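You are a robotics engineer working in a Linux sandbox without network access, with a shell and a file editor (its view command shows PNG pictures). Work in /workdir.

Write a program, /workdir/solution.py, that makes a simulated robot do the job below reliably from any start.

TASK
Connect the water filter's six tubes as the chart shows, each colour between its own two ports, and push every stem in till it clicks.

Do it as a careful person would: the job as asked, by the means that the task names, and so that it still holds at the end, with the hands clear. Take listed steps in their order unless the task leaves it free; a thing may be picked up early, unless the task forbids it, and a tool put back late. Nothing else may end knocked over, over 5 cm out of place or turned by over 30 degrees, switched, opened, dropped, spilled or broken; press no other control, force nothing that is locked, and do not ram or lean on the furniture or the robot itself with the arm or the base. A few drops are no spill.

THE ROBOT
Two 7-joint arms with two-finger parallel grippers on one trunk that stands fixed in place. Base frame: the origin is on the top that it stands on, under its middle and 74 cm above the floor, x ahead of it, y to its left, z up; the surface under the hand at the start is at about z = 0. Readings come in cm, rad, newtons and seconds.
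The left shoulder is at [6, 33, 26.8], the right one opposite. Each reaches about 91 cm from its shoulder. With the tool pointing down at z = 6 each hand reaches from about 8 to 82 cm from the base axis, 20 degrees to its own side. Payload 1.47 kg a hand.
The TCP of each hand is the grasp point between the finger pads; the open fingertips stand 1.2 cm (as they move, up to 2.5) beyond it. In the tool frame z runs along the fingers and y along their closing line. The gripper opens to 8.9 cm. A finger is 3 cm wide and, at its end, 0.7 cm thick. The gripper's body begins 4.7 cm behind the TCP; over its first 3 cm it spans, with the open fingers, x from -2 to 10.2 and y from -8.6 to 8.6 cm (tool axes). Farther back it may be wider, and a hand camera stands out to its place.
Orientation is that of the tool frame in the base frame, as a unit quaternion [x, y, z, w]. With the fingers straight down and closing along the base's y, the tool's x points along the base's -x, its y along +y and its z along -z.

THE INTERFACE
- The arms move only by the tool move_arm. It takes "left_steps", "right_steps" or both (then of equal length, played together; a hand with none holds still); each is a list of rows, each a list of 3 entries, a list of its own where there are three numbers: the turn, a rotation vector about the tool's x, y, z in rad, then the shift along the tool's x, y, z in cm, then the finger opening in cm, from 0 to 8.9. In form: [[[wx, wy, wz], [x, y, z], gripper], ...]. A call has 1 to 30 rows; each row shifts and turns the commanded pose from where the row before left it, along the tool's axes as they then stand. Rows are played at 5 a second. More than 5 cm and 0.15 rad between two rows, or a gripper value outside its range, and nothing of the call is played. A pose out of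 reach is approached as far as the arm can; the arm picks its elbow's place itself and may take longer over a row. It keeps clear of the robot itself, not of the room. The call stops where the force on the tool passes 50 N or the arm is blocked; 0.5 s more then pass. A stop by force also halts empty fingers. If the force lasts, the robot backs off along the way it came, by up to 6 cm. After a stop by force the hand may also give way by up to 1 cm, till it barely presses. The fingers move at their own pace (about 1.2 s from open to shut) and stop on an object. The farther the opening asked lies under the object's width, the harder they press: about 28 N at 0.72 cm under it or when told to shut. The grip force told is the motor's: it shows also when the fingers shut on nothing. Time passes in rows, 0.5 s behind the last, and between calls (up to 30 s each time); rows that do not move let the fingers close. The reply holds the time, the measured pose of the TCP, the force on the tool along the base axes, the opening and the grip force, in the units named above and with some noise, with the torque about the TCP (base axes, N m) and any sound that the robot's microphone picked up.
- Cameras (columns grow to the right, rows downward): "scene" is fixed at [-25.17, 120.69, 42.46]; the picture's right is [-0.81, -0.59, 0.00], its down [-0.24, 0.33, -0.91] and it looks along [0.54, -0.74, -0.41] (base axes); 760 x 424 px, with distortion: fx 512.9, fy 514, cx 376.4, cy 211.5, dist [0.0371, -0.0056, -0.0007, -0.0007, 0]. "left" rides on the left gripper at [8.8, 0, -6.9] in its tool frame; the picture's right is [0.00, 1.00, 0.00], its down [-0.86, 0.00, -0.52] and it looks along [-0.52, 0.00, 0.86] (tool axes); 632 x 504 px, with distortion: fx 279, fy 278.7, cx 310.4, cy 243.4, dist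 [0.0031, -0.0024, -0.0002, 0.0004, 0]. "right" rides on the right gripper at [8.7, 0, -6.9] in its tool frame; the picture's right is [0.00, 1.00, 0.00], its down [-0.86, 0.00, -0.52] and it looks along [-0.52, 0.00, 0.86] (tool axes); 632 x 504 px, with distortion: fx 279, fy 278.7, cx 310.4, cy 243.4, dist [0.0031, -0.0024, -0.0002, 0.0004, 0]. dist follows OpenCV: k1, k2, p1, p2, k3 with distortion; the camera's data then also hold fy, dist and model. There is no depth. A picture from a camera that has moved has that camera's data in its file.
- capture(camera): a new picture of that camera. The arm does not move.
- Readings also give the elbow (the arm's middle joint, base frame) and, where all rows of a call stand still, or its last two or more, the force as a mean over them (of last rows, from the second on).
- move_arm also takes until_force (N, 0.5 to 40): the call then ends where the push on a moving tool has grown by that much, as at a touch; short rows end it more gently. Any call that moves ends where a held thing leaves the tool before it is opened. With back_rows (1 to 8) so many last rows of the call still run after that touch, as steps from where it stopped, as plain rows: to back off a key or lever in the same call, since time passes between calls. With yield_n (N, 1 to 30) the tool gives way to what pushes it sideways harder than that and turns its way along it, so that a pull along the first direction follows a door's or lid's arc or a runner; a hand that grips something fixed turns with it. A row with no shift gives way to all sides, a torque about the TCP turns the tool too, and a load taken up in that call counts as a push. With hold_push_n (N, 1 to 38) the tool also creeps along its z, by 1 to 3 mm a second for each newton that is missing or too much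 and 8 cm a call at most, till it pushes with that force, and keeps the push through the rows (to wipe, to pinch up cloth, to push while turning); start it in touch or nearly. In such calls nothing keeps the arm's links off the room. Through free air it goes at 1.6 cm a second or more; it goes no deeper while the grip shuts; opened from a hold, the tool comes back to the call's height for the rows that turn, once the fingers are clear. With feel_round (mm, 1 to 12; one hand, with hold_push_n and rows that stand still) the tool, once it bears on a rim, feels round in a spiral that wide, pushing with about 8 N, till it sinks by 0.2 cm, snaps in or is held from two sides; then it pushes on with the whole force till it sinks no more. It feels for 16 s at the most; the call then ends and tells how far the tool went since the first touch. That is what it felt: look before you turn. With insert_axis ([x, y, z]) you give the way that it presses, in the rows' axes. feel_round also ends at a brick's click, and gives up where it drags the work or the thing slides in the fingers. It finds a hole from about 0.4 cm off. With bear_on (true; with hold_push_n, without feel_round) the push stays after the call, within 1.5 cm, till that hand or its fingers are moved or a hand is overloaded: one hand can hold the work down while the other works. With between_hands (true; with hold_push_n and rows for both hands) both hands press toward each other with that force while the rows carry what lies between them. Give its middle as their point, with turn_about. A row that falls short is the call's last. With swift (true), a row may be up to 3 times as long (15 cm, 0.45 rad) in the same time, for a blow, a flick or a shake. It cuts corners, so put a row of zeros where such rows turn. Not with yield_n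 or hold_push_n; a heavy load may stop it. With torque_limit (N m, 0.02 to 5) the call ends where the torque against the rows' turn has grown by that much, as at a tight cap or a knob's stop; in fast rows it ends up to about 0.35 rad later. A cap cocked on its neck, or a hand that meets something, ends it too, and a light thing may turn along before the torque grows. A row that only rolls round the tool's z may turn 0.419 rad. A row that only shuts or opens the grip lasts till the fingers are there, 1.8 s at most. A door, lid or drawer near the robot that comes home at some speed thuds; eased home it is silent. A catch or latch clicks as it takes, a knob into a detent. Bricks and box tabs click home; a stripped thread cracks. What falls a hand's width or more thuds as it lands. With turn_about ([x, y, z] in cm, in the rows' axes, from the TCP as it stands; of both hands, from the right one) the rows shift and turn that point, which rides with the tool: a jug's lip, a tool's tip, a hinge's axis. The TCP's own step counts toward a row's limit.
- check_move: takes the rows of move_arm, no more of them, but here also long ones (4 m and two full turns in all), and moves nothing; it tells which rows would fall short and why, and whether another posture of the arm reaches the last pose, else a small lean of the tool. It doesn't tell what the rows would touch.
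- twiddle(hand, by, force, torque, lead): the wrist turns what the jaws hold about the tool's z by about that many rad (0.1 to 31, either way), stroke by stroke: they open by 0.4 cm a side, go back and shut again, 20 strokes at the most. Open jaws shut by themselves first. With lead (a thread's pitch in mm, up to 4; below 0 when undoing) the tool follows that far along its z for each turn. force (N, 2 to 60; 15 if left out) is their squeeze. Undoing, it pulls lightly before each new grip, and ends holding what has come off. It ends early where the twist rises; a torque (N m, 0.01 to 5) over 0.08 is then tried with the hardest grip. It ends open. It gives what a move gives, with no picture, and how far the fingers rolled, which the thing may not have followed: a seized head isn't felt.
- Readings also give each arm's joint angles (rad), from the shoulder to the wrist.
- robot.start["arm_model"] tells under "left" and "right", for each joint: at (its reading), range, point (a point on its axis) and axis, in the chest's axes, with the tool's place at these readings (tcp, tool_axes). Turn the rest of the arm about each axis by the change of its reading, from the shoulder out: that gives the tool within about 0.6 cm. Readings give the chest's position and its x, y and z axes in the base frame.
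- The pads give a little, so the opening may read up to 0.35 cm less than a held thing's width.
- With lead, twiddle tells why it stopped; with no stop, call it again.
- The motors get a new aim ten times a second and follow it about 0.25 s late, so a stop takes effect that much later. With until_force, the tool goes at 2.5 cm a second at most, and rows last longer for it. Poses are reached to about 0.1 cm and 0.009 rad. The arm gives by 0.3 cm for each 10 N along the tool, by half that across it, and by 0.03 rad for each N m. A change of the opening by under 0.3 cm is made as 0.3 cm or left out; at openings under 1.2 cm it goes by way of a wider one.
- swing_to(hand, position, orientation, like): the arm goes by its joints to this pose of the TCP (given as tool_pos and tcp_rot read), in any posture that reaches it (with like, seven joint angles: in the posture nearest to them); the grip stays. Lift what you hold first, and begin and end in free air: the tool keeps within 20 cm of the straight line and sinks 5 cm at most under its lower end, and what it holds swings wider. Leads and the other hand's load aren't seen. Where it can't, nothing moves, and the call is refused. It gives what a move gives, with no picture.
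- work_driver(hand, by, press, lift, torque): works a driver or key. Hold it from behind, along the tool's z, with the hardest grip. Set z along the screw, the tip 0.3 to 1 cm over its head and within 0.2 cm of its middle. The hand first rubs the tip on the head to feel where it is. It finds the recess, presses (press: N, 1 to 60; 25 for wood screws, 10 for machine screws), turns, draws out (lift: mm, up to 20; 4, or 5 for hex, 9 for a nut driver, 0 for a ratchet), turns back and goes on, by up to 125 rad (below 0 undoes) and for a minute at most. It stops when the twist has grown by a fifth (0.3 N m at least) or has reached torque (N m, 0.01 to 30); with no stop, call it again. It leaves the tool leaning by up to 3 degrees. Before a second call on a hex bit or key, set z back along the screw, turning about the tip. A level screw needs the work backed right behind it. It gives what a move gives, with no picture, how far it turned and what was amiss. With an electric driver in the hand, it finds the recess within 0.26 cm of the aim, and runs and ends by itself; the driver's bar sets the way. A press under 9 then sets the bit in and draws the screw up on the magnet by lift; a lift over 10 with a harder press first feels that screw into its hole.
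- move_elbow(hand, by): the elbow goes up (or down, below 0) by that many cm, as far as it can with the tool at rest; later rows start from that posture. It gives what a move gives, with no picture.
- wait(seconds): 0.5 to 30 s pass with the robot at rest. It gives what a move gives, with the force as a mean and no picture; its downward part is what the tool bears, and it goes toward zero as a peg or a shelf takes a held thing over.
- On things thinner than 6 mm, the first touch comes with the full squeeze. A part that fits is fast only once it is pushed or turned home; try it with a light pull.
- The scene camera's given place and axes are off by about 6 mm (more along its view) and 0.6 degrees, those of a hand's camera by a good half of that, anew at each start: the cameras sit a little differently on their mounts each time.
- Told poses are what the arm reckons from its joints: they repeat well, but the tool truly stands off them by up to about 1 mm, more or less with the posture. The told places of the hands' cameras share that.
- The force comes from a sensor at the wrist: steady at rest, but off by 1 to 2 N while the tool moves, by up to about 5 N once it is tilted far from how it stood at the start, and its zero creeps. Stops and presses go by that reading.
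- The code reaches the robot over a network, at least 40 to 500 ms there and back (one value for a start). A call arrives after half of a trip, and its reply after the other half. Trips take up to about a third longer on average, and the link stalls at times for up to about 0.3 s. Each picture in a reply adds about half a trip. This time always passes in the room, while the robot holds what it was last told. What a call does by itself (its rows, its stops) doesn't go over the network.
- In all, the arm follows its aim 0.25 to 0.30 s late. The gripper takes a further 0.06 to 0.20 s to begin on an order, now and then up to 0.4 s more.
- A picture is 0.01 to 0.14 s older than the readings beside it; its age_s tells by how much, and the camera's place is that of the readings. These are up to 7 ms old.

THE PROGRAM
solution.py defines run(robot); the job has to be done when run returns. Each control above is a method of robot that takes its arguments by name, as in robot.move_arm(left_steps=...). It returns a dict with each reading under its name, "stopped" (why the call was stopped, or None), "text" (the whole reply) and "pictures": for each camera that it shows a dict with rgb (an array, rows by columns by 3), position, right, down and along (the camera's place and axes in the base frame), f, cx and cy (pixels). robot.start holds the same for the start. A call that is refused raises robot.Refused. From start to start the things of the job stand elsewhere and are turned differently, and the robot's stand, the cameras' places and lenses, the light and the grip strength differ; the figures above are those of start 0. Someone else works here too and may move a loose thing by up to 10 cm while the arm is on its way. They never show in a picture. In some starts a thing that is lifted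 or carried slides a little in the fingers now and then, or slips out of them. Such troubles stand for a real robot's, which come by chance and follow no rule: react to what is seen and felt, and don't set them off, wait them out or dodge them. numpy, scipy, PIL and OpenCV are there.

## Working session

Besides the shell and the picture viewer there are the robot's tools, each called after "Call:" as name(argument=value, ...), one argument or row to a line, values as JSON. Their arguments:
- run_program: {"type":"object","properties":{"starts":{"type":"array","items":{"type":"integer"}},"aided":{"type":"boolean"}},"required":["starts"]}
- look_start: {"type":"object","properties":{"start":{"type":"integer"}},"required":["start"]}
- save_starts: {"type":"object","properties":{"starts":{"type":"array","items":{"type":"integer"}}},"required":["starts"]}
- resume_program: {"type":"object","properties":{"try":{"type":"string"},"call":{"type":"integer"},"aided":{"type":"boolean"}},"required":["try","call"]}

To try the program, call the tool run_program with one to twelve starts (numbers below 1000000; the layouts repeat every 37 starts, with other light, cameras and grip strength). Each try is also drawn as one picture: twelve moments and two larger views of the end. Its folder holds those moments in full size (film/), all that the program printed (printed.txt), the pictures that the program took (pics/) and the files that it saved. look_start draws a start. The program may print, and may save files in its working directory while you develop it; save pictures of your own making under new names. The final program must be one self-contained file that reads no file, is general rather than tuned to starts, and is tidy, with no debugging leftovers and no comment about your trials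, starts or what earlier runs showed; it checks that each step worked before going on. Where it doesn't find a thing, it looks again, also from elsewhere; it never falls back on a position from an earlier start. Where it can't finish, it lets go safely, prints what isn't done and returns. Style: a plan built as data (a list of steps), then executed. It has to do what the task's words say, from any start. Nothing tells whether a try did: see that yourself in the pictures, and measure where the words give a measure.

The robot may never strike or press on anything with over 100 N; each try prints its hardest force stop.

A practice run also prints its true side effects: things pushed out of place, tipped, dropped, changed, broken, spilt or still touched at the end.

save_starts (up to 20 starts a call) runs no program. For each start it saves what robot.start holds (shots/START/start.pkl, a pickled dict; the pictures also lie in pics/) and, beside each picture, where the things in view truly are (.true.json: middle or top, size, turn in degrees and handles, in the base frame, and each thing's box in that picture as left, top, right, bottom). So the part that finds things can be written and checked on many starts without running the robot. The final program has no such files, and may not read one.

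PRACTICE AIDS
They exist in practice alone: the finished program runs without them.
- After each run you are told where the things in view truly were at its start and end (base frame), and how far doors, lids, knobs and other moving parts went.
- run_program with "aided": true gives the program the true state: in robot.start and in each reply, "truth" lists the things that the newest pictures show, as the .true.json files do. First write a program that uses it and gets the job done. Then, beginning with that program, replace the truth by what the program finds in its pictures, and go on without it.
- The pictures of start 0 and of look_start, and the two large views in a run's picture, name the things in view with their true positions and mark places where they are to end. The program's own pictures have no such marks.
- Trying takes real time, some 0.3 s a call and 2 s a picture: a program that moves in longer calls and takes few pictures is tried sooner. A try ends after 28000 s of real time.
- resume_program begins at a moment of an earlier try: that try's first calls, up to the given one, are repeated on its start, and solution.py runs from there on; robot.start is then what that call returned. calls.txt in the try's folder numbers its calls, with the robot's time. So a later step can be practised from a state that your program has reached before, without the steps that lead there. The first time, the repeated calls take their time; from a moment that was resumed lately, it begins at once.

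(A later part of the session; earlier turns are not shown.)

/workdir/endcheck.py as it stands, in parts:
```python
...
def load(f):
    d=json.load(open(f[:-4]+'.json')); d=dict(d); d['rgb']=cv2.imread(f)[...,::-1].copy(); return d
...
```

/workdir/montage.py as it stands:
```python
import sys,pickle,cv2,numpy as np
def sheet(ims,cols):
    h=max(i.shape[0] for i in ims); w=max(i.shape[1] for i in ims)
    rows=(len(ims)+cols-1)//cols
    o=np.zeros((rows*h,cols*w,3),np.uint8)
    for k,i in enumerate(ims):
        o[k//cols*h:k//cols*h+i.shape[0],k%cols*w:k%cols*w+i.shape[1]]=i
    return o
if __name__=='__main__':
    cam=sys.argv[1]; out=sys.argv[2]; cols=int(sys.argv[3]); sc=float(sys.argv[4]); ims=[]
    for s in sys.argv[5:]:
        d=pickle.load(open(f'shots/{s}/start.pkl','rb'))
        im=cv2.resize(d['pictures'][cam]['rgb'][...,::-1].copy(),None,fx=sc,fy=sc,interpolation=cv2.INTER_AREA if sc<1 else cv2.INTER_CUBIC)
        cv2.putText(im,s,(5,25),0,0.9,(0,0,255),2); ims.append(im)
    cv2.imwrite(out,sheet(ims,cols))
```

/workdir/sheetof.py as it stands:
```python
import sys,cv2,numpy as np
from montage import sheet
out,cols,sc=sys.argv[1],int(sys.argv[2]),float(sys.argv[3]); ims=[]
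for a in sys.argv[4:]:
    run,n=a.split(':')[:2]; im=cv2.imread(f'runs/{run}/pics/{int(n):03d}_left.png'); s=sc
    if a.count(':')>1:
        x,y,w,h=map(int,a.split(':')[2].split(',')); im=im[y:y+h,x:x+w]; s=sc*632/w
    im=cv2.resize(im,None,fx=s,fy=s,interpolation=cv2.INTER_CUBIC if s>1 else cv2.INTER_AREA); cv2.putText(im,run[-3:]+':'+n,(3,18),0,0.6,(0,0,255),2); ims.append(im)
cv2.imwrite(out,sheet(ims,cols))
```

Call:
run_program(
  starts=[400,405,410,415],
  aided=true,
)

```text
start 400: the program ran to its end; ended at 1786 s after 1035 calls; force stops 0; side effects: none; picture: runs/031_start400/film.png
truly, at the start (base frame, cm): red tube middle [35.2, 79.3, 0.7]; red stem plug middle [22.6, 78.0, 0.7], turned 92.0 degrees; red stem plug middle [47.8, 81.2, 0.7], turned 98.0 degrees; yellow tube middle [25.9, 6.7, 0.5]; yellow stem plug middle [36.6, 5.6, 0.7], turned 83.0 degrees; green tube middle [32.7, 88.9, 0.5]; green stem plug middle [22.0, 89.7, 0.7], turned 86.0 degrees; green stem plug middle [43.4, 88.1, 0.7], turned 86.0 degrees; blue tube middle [36.3, 17.2, 0.4]; blue stem plug middle [21.7, 19.1, 0.7], turned 83.0 degrees; blue stem plug middle [50.9, 15.4, 0.7], turned 83.0 degrees; black tube middle [21.6, 80.0, 0.4]; black stem plug middle [7.1, 82.5, 0.7], turned 82.0 degrees; black stem plug middle [36.0, 76.9, 0.7], turned 76.0 degrees; white tube middle [32.7, 13.3, 0.6]; white stem plug middle [20.1, 12.9, 0.7], turned 91.0 degrees
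truly, at the end (base frame, cm): red tube middle [28.4, 64.3, 12.9]; red stem plug middle [34.2, 68.5, 6.8], turned 66.0 degrees; red stem plug middle [22.6, 60.5, 6.8], turned 147.0 degrees; yellow tube middle [39.6, 56.9, 12.6]; yellow stem plug middle [39.8, 60.5, 6.8], turned -145.0 degrees; yellow stem plug middle [39.7, 53.0, 6.8], turned 130.0 degrees; green tube middle [22.5, 48.9, 12.5]; green stem plug middle [22.6, 53.0, 6.8], turned 120.0 degrees; blue tube middle [31.1, 38.6, 13.1]; blue stem plug middle [39.8, 42.1, 6.8], turned -126.0 degrees; black tube middle [38.4, 36.9, 12.9]; black stem plug middle [37.2, 27.5, 6.8], turned -41.0 degrees; black stem plug middle [39.8, 46.3, 6.8], turned 0.0 degrees; white tube middle [33.5, 31.4, 12.7]; white stem plug middle [27.2, 27.5, 6.8], turned -36.0 degrees; white stem plug middle [39.7, 35.4, 6.8], turned -108.0 degrees
filled 12 clock 1785.6 ['green/membrane in: the tube is not in the fingers as it should be', 'green/carbon out: there is no room for the fingers', 'white/polisher out: the tube is not in the fingers as it should be', 'blue/membrane pure: the tube is not in the fingers as it should be', 'black/membrane waste: the tube is not in the fingers as it should be', 'yellow/sediment out: the tube is not in the fingers as it should be', 'red/sediment in: the tube is not in the fingers as it should be']

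start 405: the program ran to its end; ended at 2125 s after 1208 calls; force stops 0; side effects: none; picture: runs/031_start405/film.png
truly, at the start (base frame, cm): red tube middle [30.0, 82.5, 1.6]; red stem plug middle [19.1, 89.1, 0.7], turned 61.0 degrees; red stem plug middle [40.5, 75.4, 2.1], turned 55.0 degrees; yellow tube middle [23.4, 9.5, 0.5]; yellow stem plug middle [33.7, 6.4, 0.7], turned 73.0 degrees; green tube middle [40.3, 82.5, 0.5]; green stem plug middle [29.6, 82.4, 0.7], turned 91.0 degrees; green stem plug middle [51.0, 82.5, 0.7], turned 90.0 degrees; blue tube middle [40.8, 16.8, 0.4]; blue stem plug middle [26.4, 19.8, 0.7], turned 78.0 degrees; blue stem plug middle [55.2, 13.8, 0.7], turned 78.0 degrees; black tube middle [25.8, 75.4, 0.4]; black stem plug middle [11.1, 74.8, 0.7], turned 92.0 degrees; black stem plug middle [40.5, 75.9, 0.7], turned 92.0 degrees; white tube middle [34.8, 12.0, 0.4]; white stem plug middle [22.6, 15.6, 0.7], turned 73.0 degrees
truly, at the end (base frame, cm): red tube middle [28.4, 64.6, 12.8]; red stem plug middle [34.2, 68.5, 6.8], turned 136.0 degrees; red stem plug middle [22.6, 60.5, 6.8], turned 95.0 degrees; yellow tube middle [39.9, 56.6, 12.7]; yellow stem plug middle [39.8, 53.0, 6.8], turned 14.0 degrees; yellow stem plug middle [39.8, 60.5, 6.8], turned -34.0 degrees; green tube middle [22.4, 48.9, 12.5]; green stem plug middle [22.6, 53.0, 6.8], turned -78.0 degrees; blue tube middle [31.2, 38.5, 13.2]; blue stem plug middle [39.8, 42.1, 6.8], turned 44.0 degrees; blue stem plug middle [22.6, 35.4, 6.8], turned 171.0 degrees; black tube middle [38.5, 36.9, 13.0]; black stem plug middle [39.8, 46.3, 6.8], turned 154.0 degrees; black stem plug middle [37.2, 27.5, 6.8], turned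 164.0 degrees; white tube middle [33.5, 31.4, 12.8]; white stem plug middle [39.8, 35.4, 6.8], turned -32.0 degrees
truly, parts that move: light switch rocker turns from -7 (shut) to 7 (open) degrees: 7 at the start, 7 to 7 on the way, 7 at the end
filled 12 clock 2124.7 ['green/membrane in: the tube is not in the fingers as it should be', 'green/membrane in: there is no room for the fingers', 'white/polisher out: the tube is not in the fingers as it should be', 'blue/membrane pure: the tube is not in the fingers as it should be', 'black/membrane waste: the tube is not in the fingers as it should be', 'yellow/sediment out: the tube is not in the fingers as it should be', 'red/sediment in: the tube is not in the fingers as it should be']

start 410: the program ran to its end; ended at 2553 s after 1311 calls; force stops 5, the hardest at 82 N; side effects: none; picture: runs/031_start410/film.png
truly, at the start (base frame, cm): red tube middle [25.0, 80.8, 0.9]; red stem plug middle [16.7, 71.1, 0.7], turned 140.0 degrees; red stem plug middle [33.4, 90.2, 0.9], turned 134.0 degrees; yellow tube middle [20.3, 17.5, 0.5]; yellow stem plug middle [31.0, 16.6, 0.7], turned 85.0 degrees; green tube middle [35.3, 86.3, 0.5]; green stem plug middle [24.8, 88.5, 0.7], turned 78.0 degrees; green stem plug middle [45.8, 84.1, 0.7], turned 78.0 degrees; blue tube middle [38.7, 18.4, 0.4]; blue stem plug middle [24.0, 18.7, 0.7], turned 89.0 degrees; blue stem plug middle [53.4, 18.1, 0.7], turned 89.0 degrees; black tube middle [31.7, 82.9, 0.8]; black stem plug middle [20.0, 91.7, 2.3], turned 52.0 degrees; black stem plug middle [43.2, 73.9, 0.7], turned 52.0 degrees; white tube middle [41.6, 13.0, 0.4]; white stem plug middle [28.9, 13.3, 0.7], turned 89.0 degrees
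truly, at the end (base frame, cm): red tube middle [28.4, 64.4, 12.9]; red stem plug middle [22.6, 60.5, 6.8], turned -29.0 degrees; red stem plug middle [34.2, 68.5, 6.8], turned -42.0 degrees; yellow tube middle [39.7, 56.8, 12.6]; yellow stem plug middle [39.8, 53.0, 6.8], turned -25.0 degrees; yellow stem plug middle [39.8, 60.5, 6.8], turned 5.0 degrees; green tube middle [22.8, 48.4, 12.5]; green stem plug middle [22.6, 44.2, 6.8], turned 105.0 degrees; green stem plug middle [22.6, 53.0, 6.8], turned -101.0 degrees; blue tube middle [31.3, 38.9, 13.5]; blue stem plug middle [39.7, 42.1, 7.1], turned -46.0 degrees; blue stem plug middle [22.6, 35.4, 6.9], turned -36.0 degrees; black tube middle [38.4, 37.0, 13.0]; black stem plug middle [37.2, 27.5, 6.8], turned -35.0 degrees; black stem plug middle [39.8, 46.3, 6.8], turned 10.0 degrees; white tube middle [33.5, 31.3, 12.7]
filled 12 clock 2552.5 ['green/membrane in: the tube is not in the fingers as it should be', 'green/membrane in: there is no room for the fingers', 'green/membrane in: the bore was not found', 'white/polisher out: the tube is not in the fingers as it should be', 'white/faucet: the plug is not where it was', 'blue/membrane pure: the tube is not in the fingers as it should be', 'blue/membrane pure: there is no way to take the tube', 'black/membrane waste: the tube is not in the fingers as it should be', 'yellow/sediment out: the tube is not in the fingers as it should be', 'yellow/sediment out: the arm did not get through with the plug', 'red/sediment in: the tube is not in the fingers as it should be']

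start 415: the program ran to its end; ended at 2059 s after 1190 calls; force stops 0; side effects: none; picture: runs/031_start415/film.png
truly, at the start (base frame, cm): red tube middle [25.5, 81.5, 0.4]; red stem plug middle [12.9, 83.4, 0.7], turned 82.0 degrees; red stem plug middle [38.1, 79.6, 0.7], turned 82.0 degrees; yellow tube middle [21.0, 15.1, 0.5]; yellow stem plug middle [10.4, 16.6, 0.7], turned 81.0 degrees; yellow stem plug middle [31.6, 14.1, 0.7], turned 86.0 degrees; green tube middle [39.4, 83.9, 0.5]; green stem plug middle [28.7, 84.1, 0.7], turned 88.0 degrees; green stem plug middle [50.1, 83.6, 0.7], turned 88.0 degrees; blue tube middle [41.3, 19.2, 0.4]; blue stem plug middle [26.6, 20.2, 0.7], turned 86.0 degrees; blue stem plug middle [56.0, 18.2, 0.7], turned 86.0 degrees; black tube middle [38.2, 75.6, 0.4]; black stem plug middle [23.7, 77.8, 0.7], turned 81.0 degrees; black stem plug middle [52.8, 73.8, 0.7], turned 84.0 degrees; white tube middle [36.1, 11.6, 0.4]
truly, at the end (base frame, cm): red tube middle [28.5, 64.7, 12.8]; red stem plug middle [34.2, 68.5, 6.8], turned 146.0 degrees; red stem plug middle [22.6, 60.5, 6.8], turned 62.0 degrees; yellow tube middle [39.9, 56.5, 12.6]; yellow stem plug middle [39.8, 53.0, 6.8], turned 21.0 degrees; yellow stem plug middle [39.8, 60.5, 6.8], turned -43.0 degrees; green tube middle [22.4, 48.9, 12.5]; green stem plug middle [22.6, 53.0, 6.8], turned -76.0 degrees; green stem plug middle [22.6, 44.2, 6.8], turned 75.0 degrees; blue tube middle [31.2, 38.7, 13.2]; blue stem plug middle [22.6, 35.4, 6.8], turned 136.0 degrees; black tube middle [38.4, 37.0, 13.0]; black stem plug middle [39.8, 46.3, 6.8], turned -153.0 degrees; white tube middle [33.4, 31.7, 12.7]; tube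 chart middle [55.2, 45.1, 13.3], turned -91.0 degrees; filter screen middle [21.7, -24.5, 1.9], turned 90.0 degrees
filled 12 clock 2058.5 ['green/membrane in: the tube is not in the fingers as it should be', 'green/membrane in: there is no room for the fingers', 'green/membrane in: there is no room for the fingers', 'green/membrane in: the bore was not found', 'white/polisher out: the tube is not in the fingers as it should be', 'white/polisher out: the fingers met something', 'blue/membrane pure: the tube is not in the fingers as it should be', 'black/membrane waste: the tube is not in the fingers as it should be', 'yellow/sediment out: the tube is not in the fingers as it should be', 'red/sediment in: the tube is not in the fingers as it should be']
```

```bash
cd /workdir && grep -n -E "STOPPED|TROUBLE|^==|DROP|CAUGHT|REFUSED|HEARD.*(pop|thud)" runs/031_start410/notes.txt | cut -c1-210
```

```text
1:== make_room at call 0 clock 0.00 real 0.00
2:== survey at call 3 clock 6.20 real 6.89
6:== plug_in green membrane in carbon out at call 26 clock 44.90 real 65.31
25:DROP green 0 <[32.46 50.77 33.2 ] z az120 pol139 x az120>
26:HEARD 44 thud, thud
27:TROUBLE 46 the tube is not in the fingers as it should be
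28:== plug_in green membrane in carbon out at call 48 clock 95.30 real 149.60
122:TROUBLE 98 there is no room for the fingers
123:== plug_in green membrane in carbon out at call 99 clock 224.60 real 371.74
220:TROUBLE 201 the bore was not found
222:== plug_in green membrane in carbon out at call 209 clock 471.20 real 850.07
254:== plug_in green carbon out membrane in at call 258 clock 568.10 real 1042.05
261:REFUSED 271 swing_to it found no way there; nothing moved
284:== plug_in white polisher out faucet at call 318 clock 665.90 real 1227.94
298:DROP white 2 <[39.77 35.38 15.16] z az80 pol179 x az60>
299:HEARD 340 thud, thud
300:TROUBLE 342 the tube is not in the fingers as it should be
301:== plug_in white polisher out faucet at call 344 clock 715.40 real 1313.22
409:== plug_in white faucet polisher out at call 427 clock 897.20 real 1643.05
417:TROUBLE 442 the plug is not where it was
418:== plug_in white faucet polisher out at call 444 clock 929.40 real 1694.76
444:== plug_in blue membrane pure polisher in at call 501 clock 1023.50 real 1893.12
459:DROP blue 2 <[39.68 42.03 15.17] z az68 pol179 x az60>
460:TROUBLE 525 the tube is not in the fingers as it should be
461:== plug_in blue membrane pure polisher in at call 527 clock 1072.40 real 1981.46
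524:TROUBLE 575 there is no way to take the tube
525:== plug_in blue membrane pure polisher in at call 577 clock 1182.00 real 2164.60
597:== plug_in blue polisher in membrane pure at call 677 clock 1394.80 real 2583.33
629:== plug_in black membrane waste drain at call 743 clock 1509.00 real 2876.99
639:DROP black 0 <[39.72 46.26 33.19] z az75 pol139 x az75>
640:HEARD 764 thud
641:TROUBLE 766 the tube is not in the fingers as it should be
642:== plug_in black membrane waste drain at call 768 clock 1557.80 real 2959.78
690:== plug_in black drain membrane waste at call 832 clock 1685.90 real 3195.30
718:== plug_in yellow sediment out carbon in at call 891 clock 1788.10 real 3398.51
728:DROP yellow 0 <[39.74 60.42 33.2 ] z az75 pol140 x az75>
729:HEARD 910 thud, thud
730:TROUBLE 912 the tube is not in the fingers as it should be
731:== plug_in yellow sediment out carbon in at call 914 clock 1831.00 real 3468.00
761:STOPPED 970 move_arm stopped in row 6 (left hand): the force on the tool passed its limit at 82 N (the readings are from after the stop); the commanded pose is now the measured one
762:STOPPED 971 swing_to stopped (left hand): the force on the tool passed its limit at 65 N (the readings are from after the stop); the commanded pose is now the measured one
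763:TROUBLE 971 the arm did not get through with the plug
764:STOPPED 972 move_arm stopped in row 5 (left hand): the force on the tool passed its limit at 58 N (the readings are from after the stop); the commanded pose is now the measured one
766:STOPPED 973 move_arm stopped in row 3 (left hand): the force on the tool passed its limit at 58 N (the readings are from after the stop); the commanded pose is now the measured one
767:STOPPED 974 swing_to stopped (left hand): the force on the tool passed its limit at 58 N (the readings are from after the stop); the commanded pose is now the measured one
768:== plug_in yellow sediment out carbon in at call 977 clock 1950.40 real 3685.00
827:== plug_in yellow carbon in sediment out at call 1058 clock 2110.20 real 3957.01
834:REFUSED 1072 swing_to it found no way there; nothing moved
835:REFUSED 1074 swing_to it found no way there; nothing moved
858:== plug_in red sediment in supply at call 1118 clock 2208.00 real 4133.51
867:DROP red 2 <[22.56 60.45 15.17] z az-71 pol179 x az150>
868:HEARD 1141 thud, thud
869:TROUBLE 1143 the tube is not in the fingers as it should be
870:== plug_in red sediment in supply at call 1145 clock 2259.30 real 4213.23
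926:== plug_in red supply sediment in at call 1248 clock 2450.90 real 4539.12
```

View /workdir/runs/031_start410/film.png

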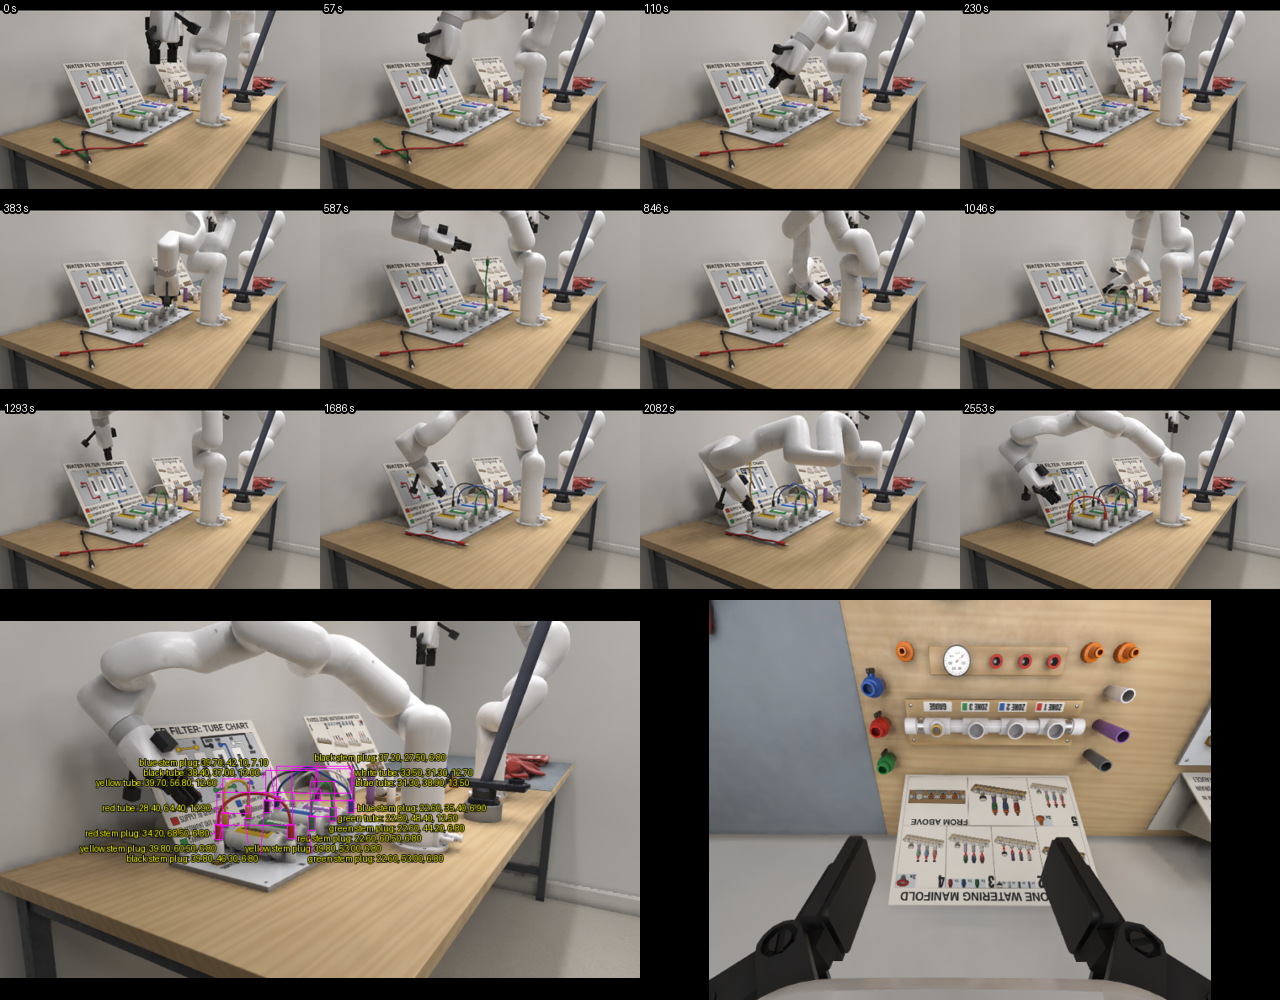

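```bash
cd /workdir && sed -n 752,770p runs/031_start410/notes.txt | cut -c1-330; python3 - <<'E'
import pickle,numpy as np
L=pickle.load(open('runs/031_start410/log.pkl','rb'))
for n,name,k,r,p in L:
    if 962<=n<=978: print(n,name,r['left_tool_pos'],r['left_wrist_force'],r['left_width'],r.get('heard'),r['stopped'] and r['stopped'][:40])
E
ls runs/031_start410/pics | awk -F_ '$1>955 && $1<985'
```

```text
    candidate yellow <[48.36 63.14  4.07] z az-87 pol100 x az-87> 0.32 0.02 0.07 0.14
    candidate red <[13.06 71.7   1.43] z az-176 pol86 x az4> 0.64 0.63 0.56 0.60
  loose yellow 0.41 <[41.43 59.97  2.59] z az66 pol110 x az58> <[30.34 37.77  8.51] z az-120 pol81 x az150>
    [find_loose 1831-1912]
first yellow sediment out 3.45 0.29 <[0.72 0.   4.72] z az0 pol34 x az0> <[30.34 37.77  8.51] z az-120 pol81 x az120> <[39.73 60.44  4.59] z az-180 pol180 x az75> [ 1.25 -1.08 -1.89  2.17 -0.23  1.56 -2.41] [-1.12  0.56  0.34  1.74  0.11  1.39  0.47]
  last look <[30.33 37.61  8.44] z az-119 pol83 x az126> 0.74 0.71 [0.51 0.35] moved [-0.1  -0.05  0.13]
  width 1.40
  TRUE in hand tip [-0.14 -0.04 -0.07] ang [-1.93 -1.43] w 1.40
    [take 1912-1930]
STOPPED 970 move_arm stopped in row 6 (left hand): the force on the tool passed its limit at 82 N (the readings are from after the stop); the commanded pose is now the measured one
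STOPPED 971 swing_to stopped (left hand): the force on the tool passed its limit at 65 N (the readings are from after the stop); the commanded pose is now the measured one
TROUBLE 971 the arm did not get through with the plug
STOPPED 972 move_arm stopped in row 5 (left hand): the force on the tool passed its limit at 58 N (the readings are from after the stop); the commanded pose is now the measured one
lay 2.92 <[21.73 15.94  0.94] z az180 pol90 x az0> [ 2.42 -1.   -2.02  2.23 -0.38  1.41 -2.27]
STOPPED 973 move_arm stopped in row 3 (left hand): the force on the tool passed its limit at 58 N (the readings are from after the stop); the commanded pose is now the measured one
STOPPED 974 swing_to stopped (left hand): the force on the tool passed its limit at 58 N (the readings are from after the stop); the commanded pose is now the measured one
== plug_in yellow sediment out carbon in at call 977 clock 1950.40 real 3685.00
    candidate yellow <[37.79 63.54  7.36] z az72 pol89 x az-108> 0.52 0.41 0.41 0.43
    candidate yellow <[37.78 63.54  7.39] z az72 pol88 x az-18> 0.52 0.40 0.42 0.44
962 swing_to [31.39, 43.39, 15.59] [0.8, -0.9, -0.9] 0.0 None None
963 move_arm [31.38, 43.39, 15.62] [0.6, -0.5, -0.7] 4.4 None None
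964 wait [31.38, 43.39, 15.62] [0.5, -0.7, -0.6] 4.4 None None
958_left.json
958_left.png
961_left.json
961_left.png
965_left.json
965_left.png
969_left.json
969_left.png
981_left.json
981_left.png
984_left.json
984_left.pngTraceback (most recent call last):
  File "<stdin>", line 4, in <module>
KeyError: 'left_tool_pos'
```

```bash
cd /workdir && python3 - <<'E'
import pickle,numpy as np
L=pickle.load(open('runs/031_start410/log.pkl','rb'))
for n,name,k,r,p in L:
    if 965<=n<=980 and 'left_width' in r: print(n,name,r['left_tool_pos'],r['left_wrist_force'],r['left_width'],r.get('heard'),r['stopped'] and r['stopped'][:40])
E
python3 sheetof.py v/a.png 3 0.75 031_start410:965 031_start410:969 031_start410:981
```

```text
966 move_arm [31.88, 42.15, 11.67] [0.3, -0.6, -0.6] 2.6 None None
967 move_arm [32.07, 41.81, 9.88] [0.3, -0.6, -0.8] 2.6 None None
968 move_arm [32.07, 41.82, 9.9] [0.6, -0.5, -0.4] 1.4 None None
970 move_arm [32.08, 42.04, 16.63] [2.1, 0.0, -16.1] 1.4 None stopped in row 6 (left hand): the force 
971 swing_to [31.4, 43.31, 17.28] [-3.5, -7.0, -25.7] 1.4 None stopped (left hand): the force on the to
972 move_arm [31.21, 42.96, 17.54] [4.3, -2.9, -25.9] 1.4 None stopped in row 5 (left hand): the force 
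973 move_arm [31.17, 42.76, 17.81] [6.5, -1.2, -28.0] 1.4 None stopped in row 3 (left hand): the force 
974 swing_to [30.95, 43.04, 18.0] [7.9, -1.4, -27.7] 1.4 None stopped (left hand): the force on the to
975 move_arm [30.96, 43.06, 10.73] [0.4, -0.4, -0.9] 1.4 None None
976 move_arm [30.96, 43.05, 10.71] [0.5, -0.7, -0.8] 1.95 None None
977 move_arm [30.43, 42.42, 22.69] [0.1, -0.4, -0.7] 1.95 None None
978 move_arm [30.43, 42.41, 22.67] [0.4, -0.5, -0.7] 0.0 None None
979 swing_to [13.86, 71.9, 27.13] [0.3, -1.0, -0.3] 0.0 None None
980 wait [14.08, 71.87, 27.12] [0.1, -0.9, -0.5] 0.0 None None
```

View /workdir/v/a.png

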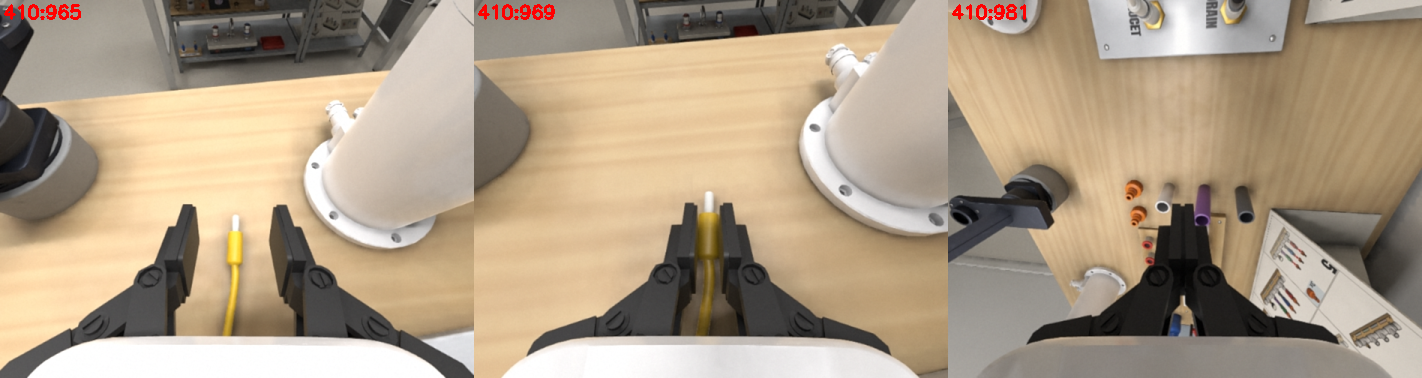

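```bash
cd /workdir && for r in 400 405 410 415; do echo "#### $r"; grep -v -E "candidate|^    \[|push|more|HEARD|twist" runs/031_start$r/notes.txt | grep -B7 -E "TROUBLE.*(no room|met some)" | cut -c1-250; done
```

```text
#### 400
  free green <[23.43 44.1  30.44] z az-6 pol3 x az90> 0.53 [0.72 0.57] 1 23.29
second green carbon out 2.16 <[-3.13  0.    3.26] z az180 pol62 x az-180> <[23.43 44.1  30.44] z az-6 pol3 x az-52> <[22.65 53.01  4.7 ] z az-2 pol180 x az60> [ 0.39  0.44 -0.05  2.44 -0.72  2.29 -0.26] [ 1.12 -1.14 -1.89  1.95 -0.49  1.92 -2.34]
  across <[22.47 43.29 30.37] z az-116 pol8 x az-52> 0.65 drift 0.02 0.04
REFUSED 145 swing_to it found no way there; nothing moved
REFUSED 147 swing_to it found no way there; nothing moved
REFUSED 149 swing_to it found no way there; nothing moved
  last look <[23.48 44.03 30.43] z az-34 pol4 x az-52> 0.53 0.51 [0.67 0.71 0.56] moved [ 0.02  0.02 -0.01]
TROUBLE 154 there is no room for the fingers
#### 405
  TRUE in hand tip [-0. -0.  0.] ang [0.05 0.67] w 1.39
DROP green 0 <[32.59 50.85 33.28] z az120 pol139 x az120>
TROUBLE 46 the tube is not in the fingers as it should be
== plug_in green membrane in carbon out at call 48 clock 89.00 real 144.48
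  loose green 0.42 <[32.8  51.19  9.8 ] z az122 pol72 x az-58> <[45.12 30.61  0.88] z az-63 pol113 x az-153>
first green membrane in 0.92 7.72 <[0.72 0.   4.72] z az0 pol34 x az0> <[32.8  51.19  9.8 ] z az122 pol72 x az-81> <[22.62 44.19  4.65] z az-180 pol180 x az120> [-1.77 -0.96  1.95  2.4  -0.19  1.13  2.32] [-1.56 -0.44  0.41  2.89  0.67  1.18  0.45]
  last look <[32.79 51.19  9.89] z az122 pol70 x az-78> 0.49 0.52 [0.43 0.44 0.58] moved [ 0.09 -0.01  0.03]
TROUBLE 99 there is no room for the fingers
#### 410
  TRUE in hand tip [-0.12  0.15  0.06] ang [-1.26  1.47] w 1.40
DROP green 0 <[32.46 50.77 33.2 ] z az120 pol139 x az120>
TROUBLE 46 the tube is not in the fingers as it should be
== plug_in green membrane in carbon out at call 48 clock 95.30 real 149.60
  loose green 0.37 <[45.61 31.34 -0.  ] z az-51 pol119 x az-59> <[30.2  49.96  9.05] z az129 pol81 x az39>
first green membrane in 2.20 6.81 <[0.91 0.   5.01] z az0 pol34 x az0> <[30.2  49.96  9.05] z az129 pol81 x az-51> <[22.53 44.14  4.59] z az-180 pol180 x az120> [-1.8  -0.87  1.89  2.38 -0.07  1.21  2.18] [-1.56 -0.45  0.4   2.89  0.67  1.19  0.45]
  last look <[30.12 49.86  9.23] z az131 pol78 x az-50> 0.72 0.68 [0.46 0.44] moved [ 0.18 -0.12  0.02]
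TROUBLE 98 there is no room for the fingers
#### 415
  TRUE in hand tip [-0.11  0.04  0.03] ang [-0.1   0.97] w 1.41
DROP green 0 <[32.48 50.84 33.21] z az120 pol139 x az120>
TROUBLE 46 the tube is not in the fingers as it should be
== plug_in green membrane in carbon out at call 48 clock 84.70 real 132.87
  loose green 0.42 <[45.22 30.2   0.63] z az-58 pol111 x az-61> <[31.59 50.23  9.41] z az122 pol76 x az32>
first green membrane in 2.20 6.80 <[0.91 0.   5.01] z az0 pol34 x az0> <[31.59 50.23  9.41] z az122 pol76 x az-58> <[22.52 44.12  4.66] z az-180 pol180 x az120> [-1.76 -0.92  1.92  2.39 -0.12  1.17  2.18] [-1.56 -0.46  0.4   2.89  0.66  1.2   0.45]
  last look <[31.53 50.16  9.51] z az124 pol75 x az-58> 0.73 0.70 [0.45 0.42] moved [ 0.1 -0.1 -0. ]
TROUBLE 98 there is no room for the fingers
== plug_in green membrane in carbon out at call 99 clock 198.40 real 337.00
  loose green 0.41 <[45.11 30.18  0.65] z az-58 pol116 x az-60> <[31.64 50.16  9.56] z az121 pol77 x az31>
first green membrane in 2.27 6.64 <[0.91 0.   5.01] z az0 pol34 x az0> <[45.11 30.18  0.65] z az-58 pol116 x az-74> <[22.52 44.12  4.66] z az-180 pol180 x az120> [-0.19  0.02  0.1   2.69  1.32  0.44 -2.42] [-1.56 -0.46  0.4   2.89  0.66  1.2   0.45]
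  last look <[45.18 30.32  0.31] z az-58 pol118 x az-73> 0.61 0.59 [0.53 0.6 ] moved [-0.36 -0.09  0.1 ]
TROUBLE 153 there is no room for the fingers
--
DROP white 2 <[39.73 35.4  15.29] z az147 pol179 x az60>
TROUBLE 370 the tube is not in the fingers as it should be
== plug_in white polisher out faucet at call 372 clock 701.00 real 1264.12
  loose white 0.49 <[19.97 11.36  0.7 ] z az-129 pol90 x az-39>
first white polisher out 9.74 0.26 <[0.72 0.   4.72] z az0 pol34 x az0> <[19.97 11.36  0.7 ] z az-129 pol90 x az-39> <[39.72 35.33  4.66] z az-180 pol180 x az60> [ 1.92 -0.68 -1.95  2.79  0.22  0.72 -2.37] [ 0.21  0.21 -0.57  2.26  0.5   1.24  0.38]
  last look <[19.96 11.39  0.74] z az-129 pol93 x az-129> 0.76 0.75 [0.67 0.76] moved [ 0.04  0.03 -0.02]
  met [0.04 0.1  0.49] [0.2 2.1 3. ]
TROUBLE 385 the fingers met something
```

```bash
cd /workdir && for r in 410 415; do echo "#### $r"; grep -v -E "candidate|^    \[|more|HEARD|twist" runs/031_start$r/notes.txt | grep -B24 -E "TROUBLE.*(bore)" | cut -c1-230; done
```

```text
#### 410
  last look <[45.51 31.44 -0.04] z az-53 pol123 x az-64> 0.57 0.59 [0.43 0.44] moved [-0.03 -0.14  0.02]
  width 1.40
  TRUE in hand tip [ 0.45 -0.04 -0.06] ang [ 9.74 -0.49] w 1.40
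  held -0.05   TRUE in hand tip [ 0.28 -0.17 -0.2 ] ang [ 8.19 -2.09] w 1.35
  probe [ 0.  0. -0.] -> [ 0.02  0.03 -0.14] [ 0.2 -0.2  0.7]
  probe [ 0.04 -0.08 -0.03] -> [ 0.04 -0.07 -0.14] [ 0.  -0.1  1. ]
  probe [-0.08  0.   -0.05] -> [-0.1  -0.03 -0.12] [-0.1 -0.8  1.5]
  probe [-0.04  0.12 -0.09] -> [-0.    0.17 -0.14] [ 0.3 -0.2  1.1]
  probe [-0.08  0.08 -0.08] -> [-0.1   0.08 -0.13] [ 0.4 -0.6  1.1]
  probe [ 0.12 -0.2  -0.12] -> [ 0.19 -0.18 -0.3 ] [0.5 0.8 0.9]
  probe [ 0.12 -0.2  -0.13] -> [ 0.12 -0.21 -0.23] [ 0.8 -0.1  1.3]
  probe [ 0.2  -0.12 -0.13] -> [ 0.2  -0.17 -0.45] [ 0.7  0.3 -0.6]
  push 0.33 [1.84 0.2  2.41]  1.35
  push 0.39 [-0.2  -0.85  6.52]  1.35
  push 0.48 [-2.82 -0.52 10.9 ]  1.35
  tilt -0.11 [0.84 2.27 2.13]
  push 0.49 [-0.23  0.57  6.53]  1.35
  push 0.59 [-1.97  0.74  9.82]  1.35
  tilt 0.22 [-7.74  7.86  5.05]
  push 0.59 [-5.3   3.94  8.82]  1.35
  probe [ 0.2  -0.12 -0.14] -> [ 0.19 -0.18 -0.12] [ 0.  -0.5  0.9]
  probe [ 0.16 -0.08 -0.12] -> [ 0.15 -0.01 -0.16] [-0.4  0.   0.6]
  probe [ 0.2  -0.28 -0.15] -> [ 0.24 -0.36 -0.12] [ 0.1 -0.3  1.2]
  probe [ 0.08 -0.16 -0.12] -> [ 0.07 -0.13 -0.15] [0.  0.  0.5]
TROUBLE 201 the bore was not found
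#### 415
== plug_in green membrane in carbon out at call 99 clock 198.40 real 337.00
  loose green 0.41 <[45.11 30.18  0.65] z az-58 pol116 x az-60> <[31.64 50.16  9.56] z az121 pol77 x az31>
first green membrane in 2.27 6.64 <[0.91 0.   5.01] z az0 pol34 x az0> <[45.11 30.18  0.65] z az-58 pol116 x az-74> <[22.52 44.12  4.66] z az-180 pol180 x az120> [-0.19  0.02  0.1   2.69  1.32  0.44 -2.42] [-1.56 -0.46  0.4   2.89
  last look <[45.18 30.32  0.31] z az-58 pol118 x az-73> 0.61 0.59 [0.53 0.6 ] moved [-0.36 -0.09  0.1 ]
TROUBLE 153 there is no room for the fingers
== plug_in green membrane in carbon out at call 154 clock 311.00 real 534.01
  loose green 0.42 <[31.55 50.08  9.54] z az125 pol76 x az-55> <[45.36 30.25  0.9 ] z az-54 pol110 x az-145>
first green membrane in 6.11 6.71 <[0.91 0.   5.01] z az0 pol34 x az0> <[31.55 50.08  9.54] z az125 pol76 x az-82> <[22.52 44.12  4.66] z az-180 pol180 x az120> [-1.72 -0.96  1.91  2.4  -0.1   1.16  2.27] [-1.56 -0.46  0.4   2.89 
  last look <[31.57 50.07  9.66] z az124 pol73 x az-78> 0.70 0.66 [0.46 0.38 0.64] moved [0.11 0.03 0.02]
  width 1.37
  TRUE in hand tip [-0.46 -0.28  0.01] ang [-1.83 -4.38] w 1.37
  held 0.05   TRUE in hand tip [-0.41  0.08  0.04] ang [-0.77  2.87] w 1.37
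  probe [ 0.  0. -0.] -> [ 0.01  0.01 -0.04] [0.3 0.1 0. ]
  probe [ 0.04 -0.12  0.01] -> [ 0.04 -0.08 -0.02] [0.3 0.1 0. ]
  probe [-0.08  0.12 -0.  ] -> [-0.09  0.14 -0.02] [ 0.2  0.5 -0.1]
  probe [-0.12  0.    0.02] -> [-0.16  0.01 -0.02] [ 0.3  0.3 -0.3]
  probe [0.08 0.12 0.  ] -> [ 0.11  0.12 -0.04] [ 0.3  0.3 -0.4]
  probe [ 0.12 -0.2  -0.02] -> [ 0.14 -0.21 -0.03] [ 0.2  0.3 -0.1]
  probe [ 0.16 -0.04 -0.  ] -> [ 0.14 -0.02 -0.02] [ 0.3  0.4 -0.4]
  probe [-0.04 -0.16 -0.01] -> [-0.02 -0.12 -0.04] [ 0.1  0.  -0.3]
  probe [-0.04  0.24 -0.01] -> [-0.1   0.25 -0.02] [ 0.1  0.  -0.1]
  probe [ 0.   -0.28 -0.01] -> [ 0.03 -0.24 -0.03] [ 0.4  0.5 -0.2]
  probe [ 0.    0.12 -0.  ] -> [-0.02  0.11 -0.02] [ 0.1  0.3 -0.3]
  probe [-0.12 -0.16 -0.  ] -> [-0.15 -0.16 -0.02] [0.2 0.  0.1]
TROUBLE 241 the bore was not found
```

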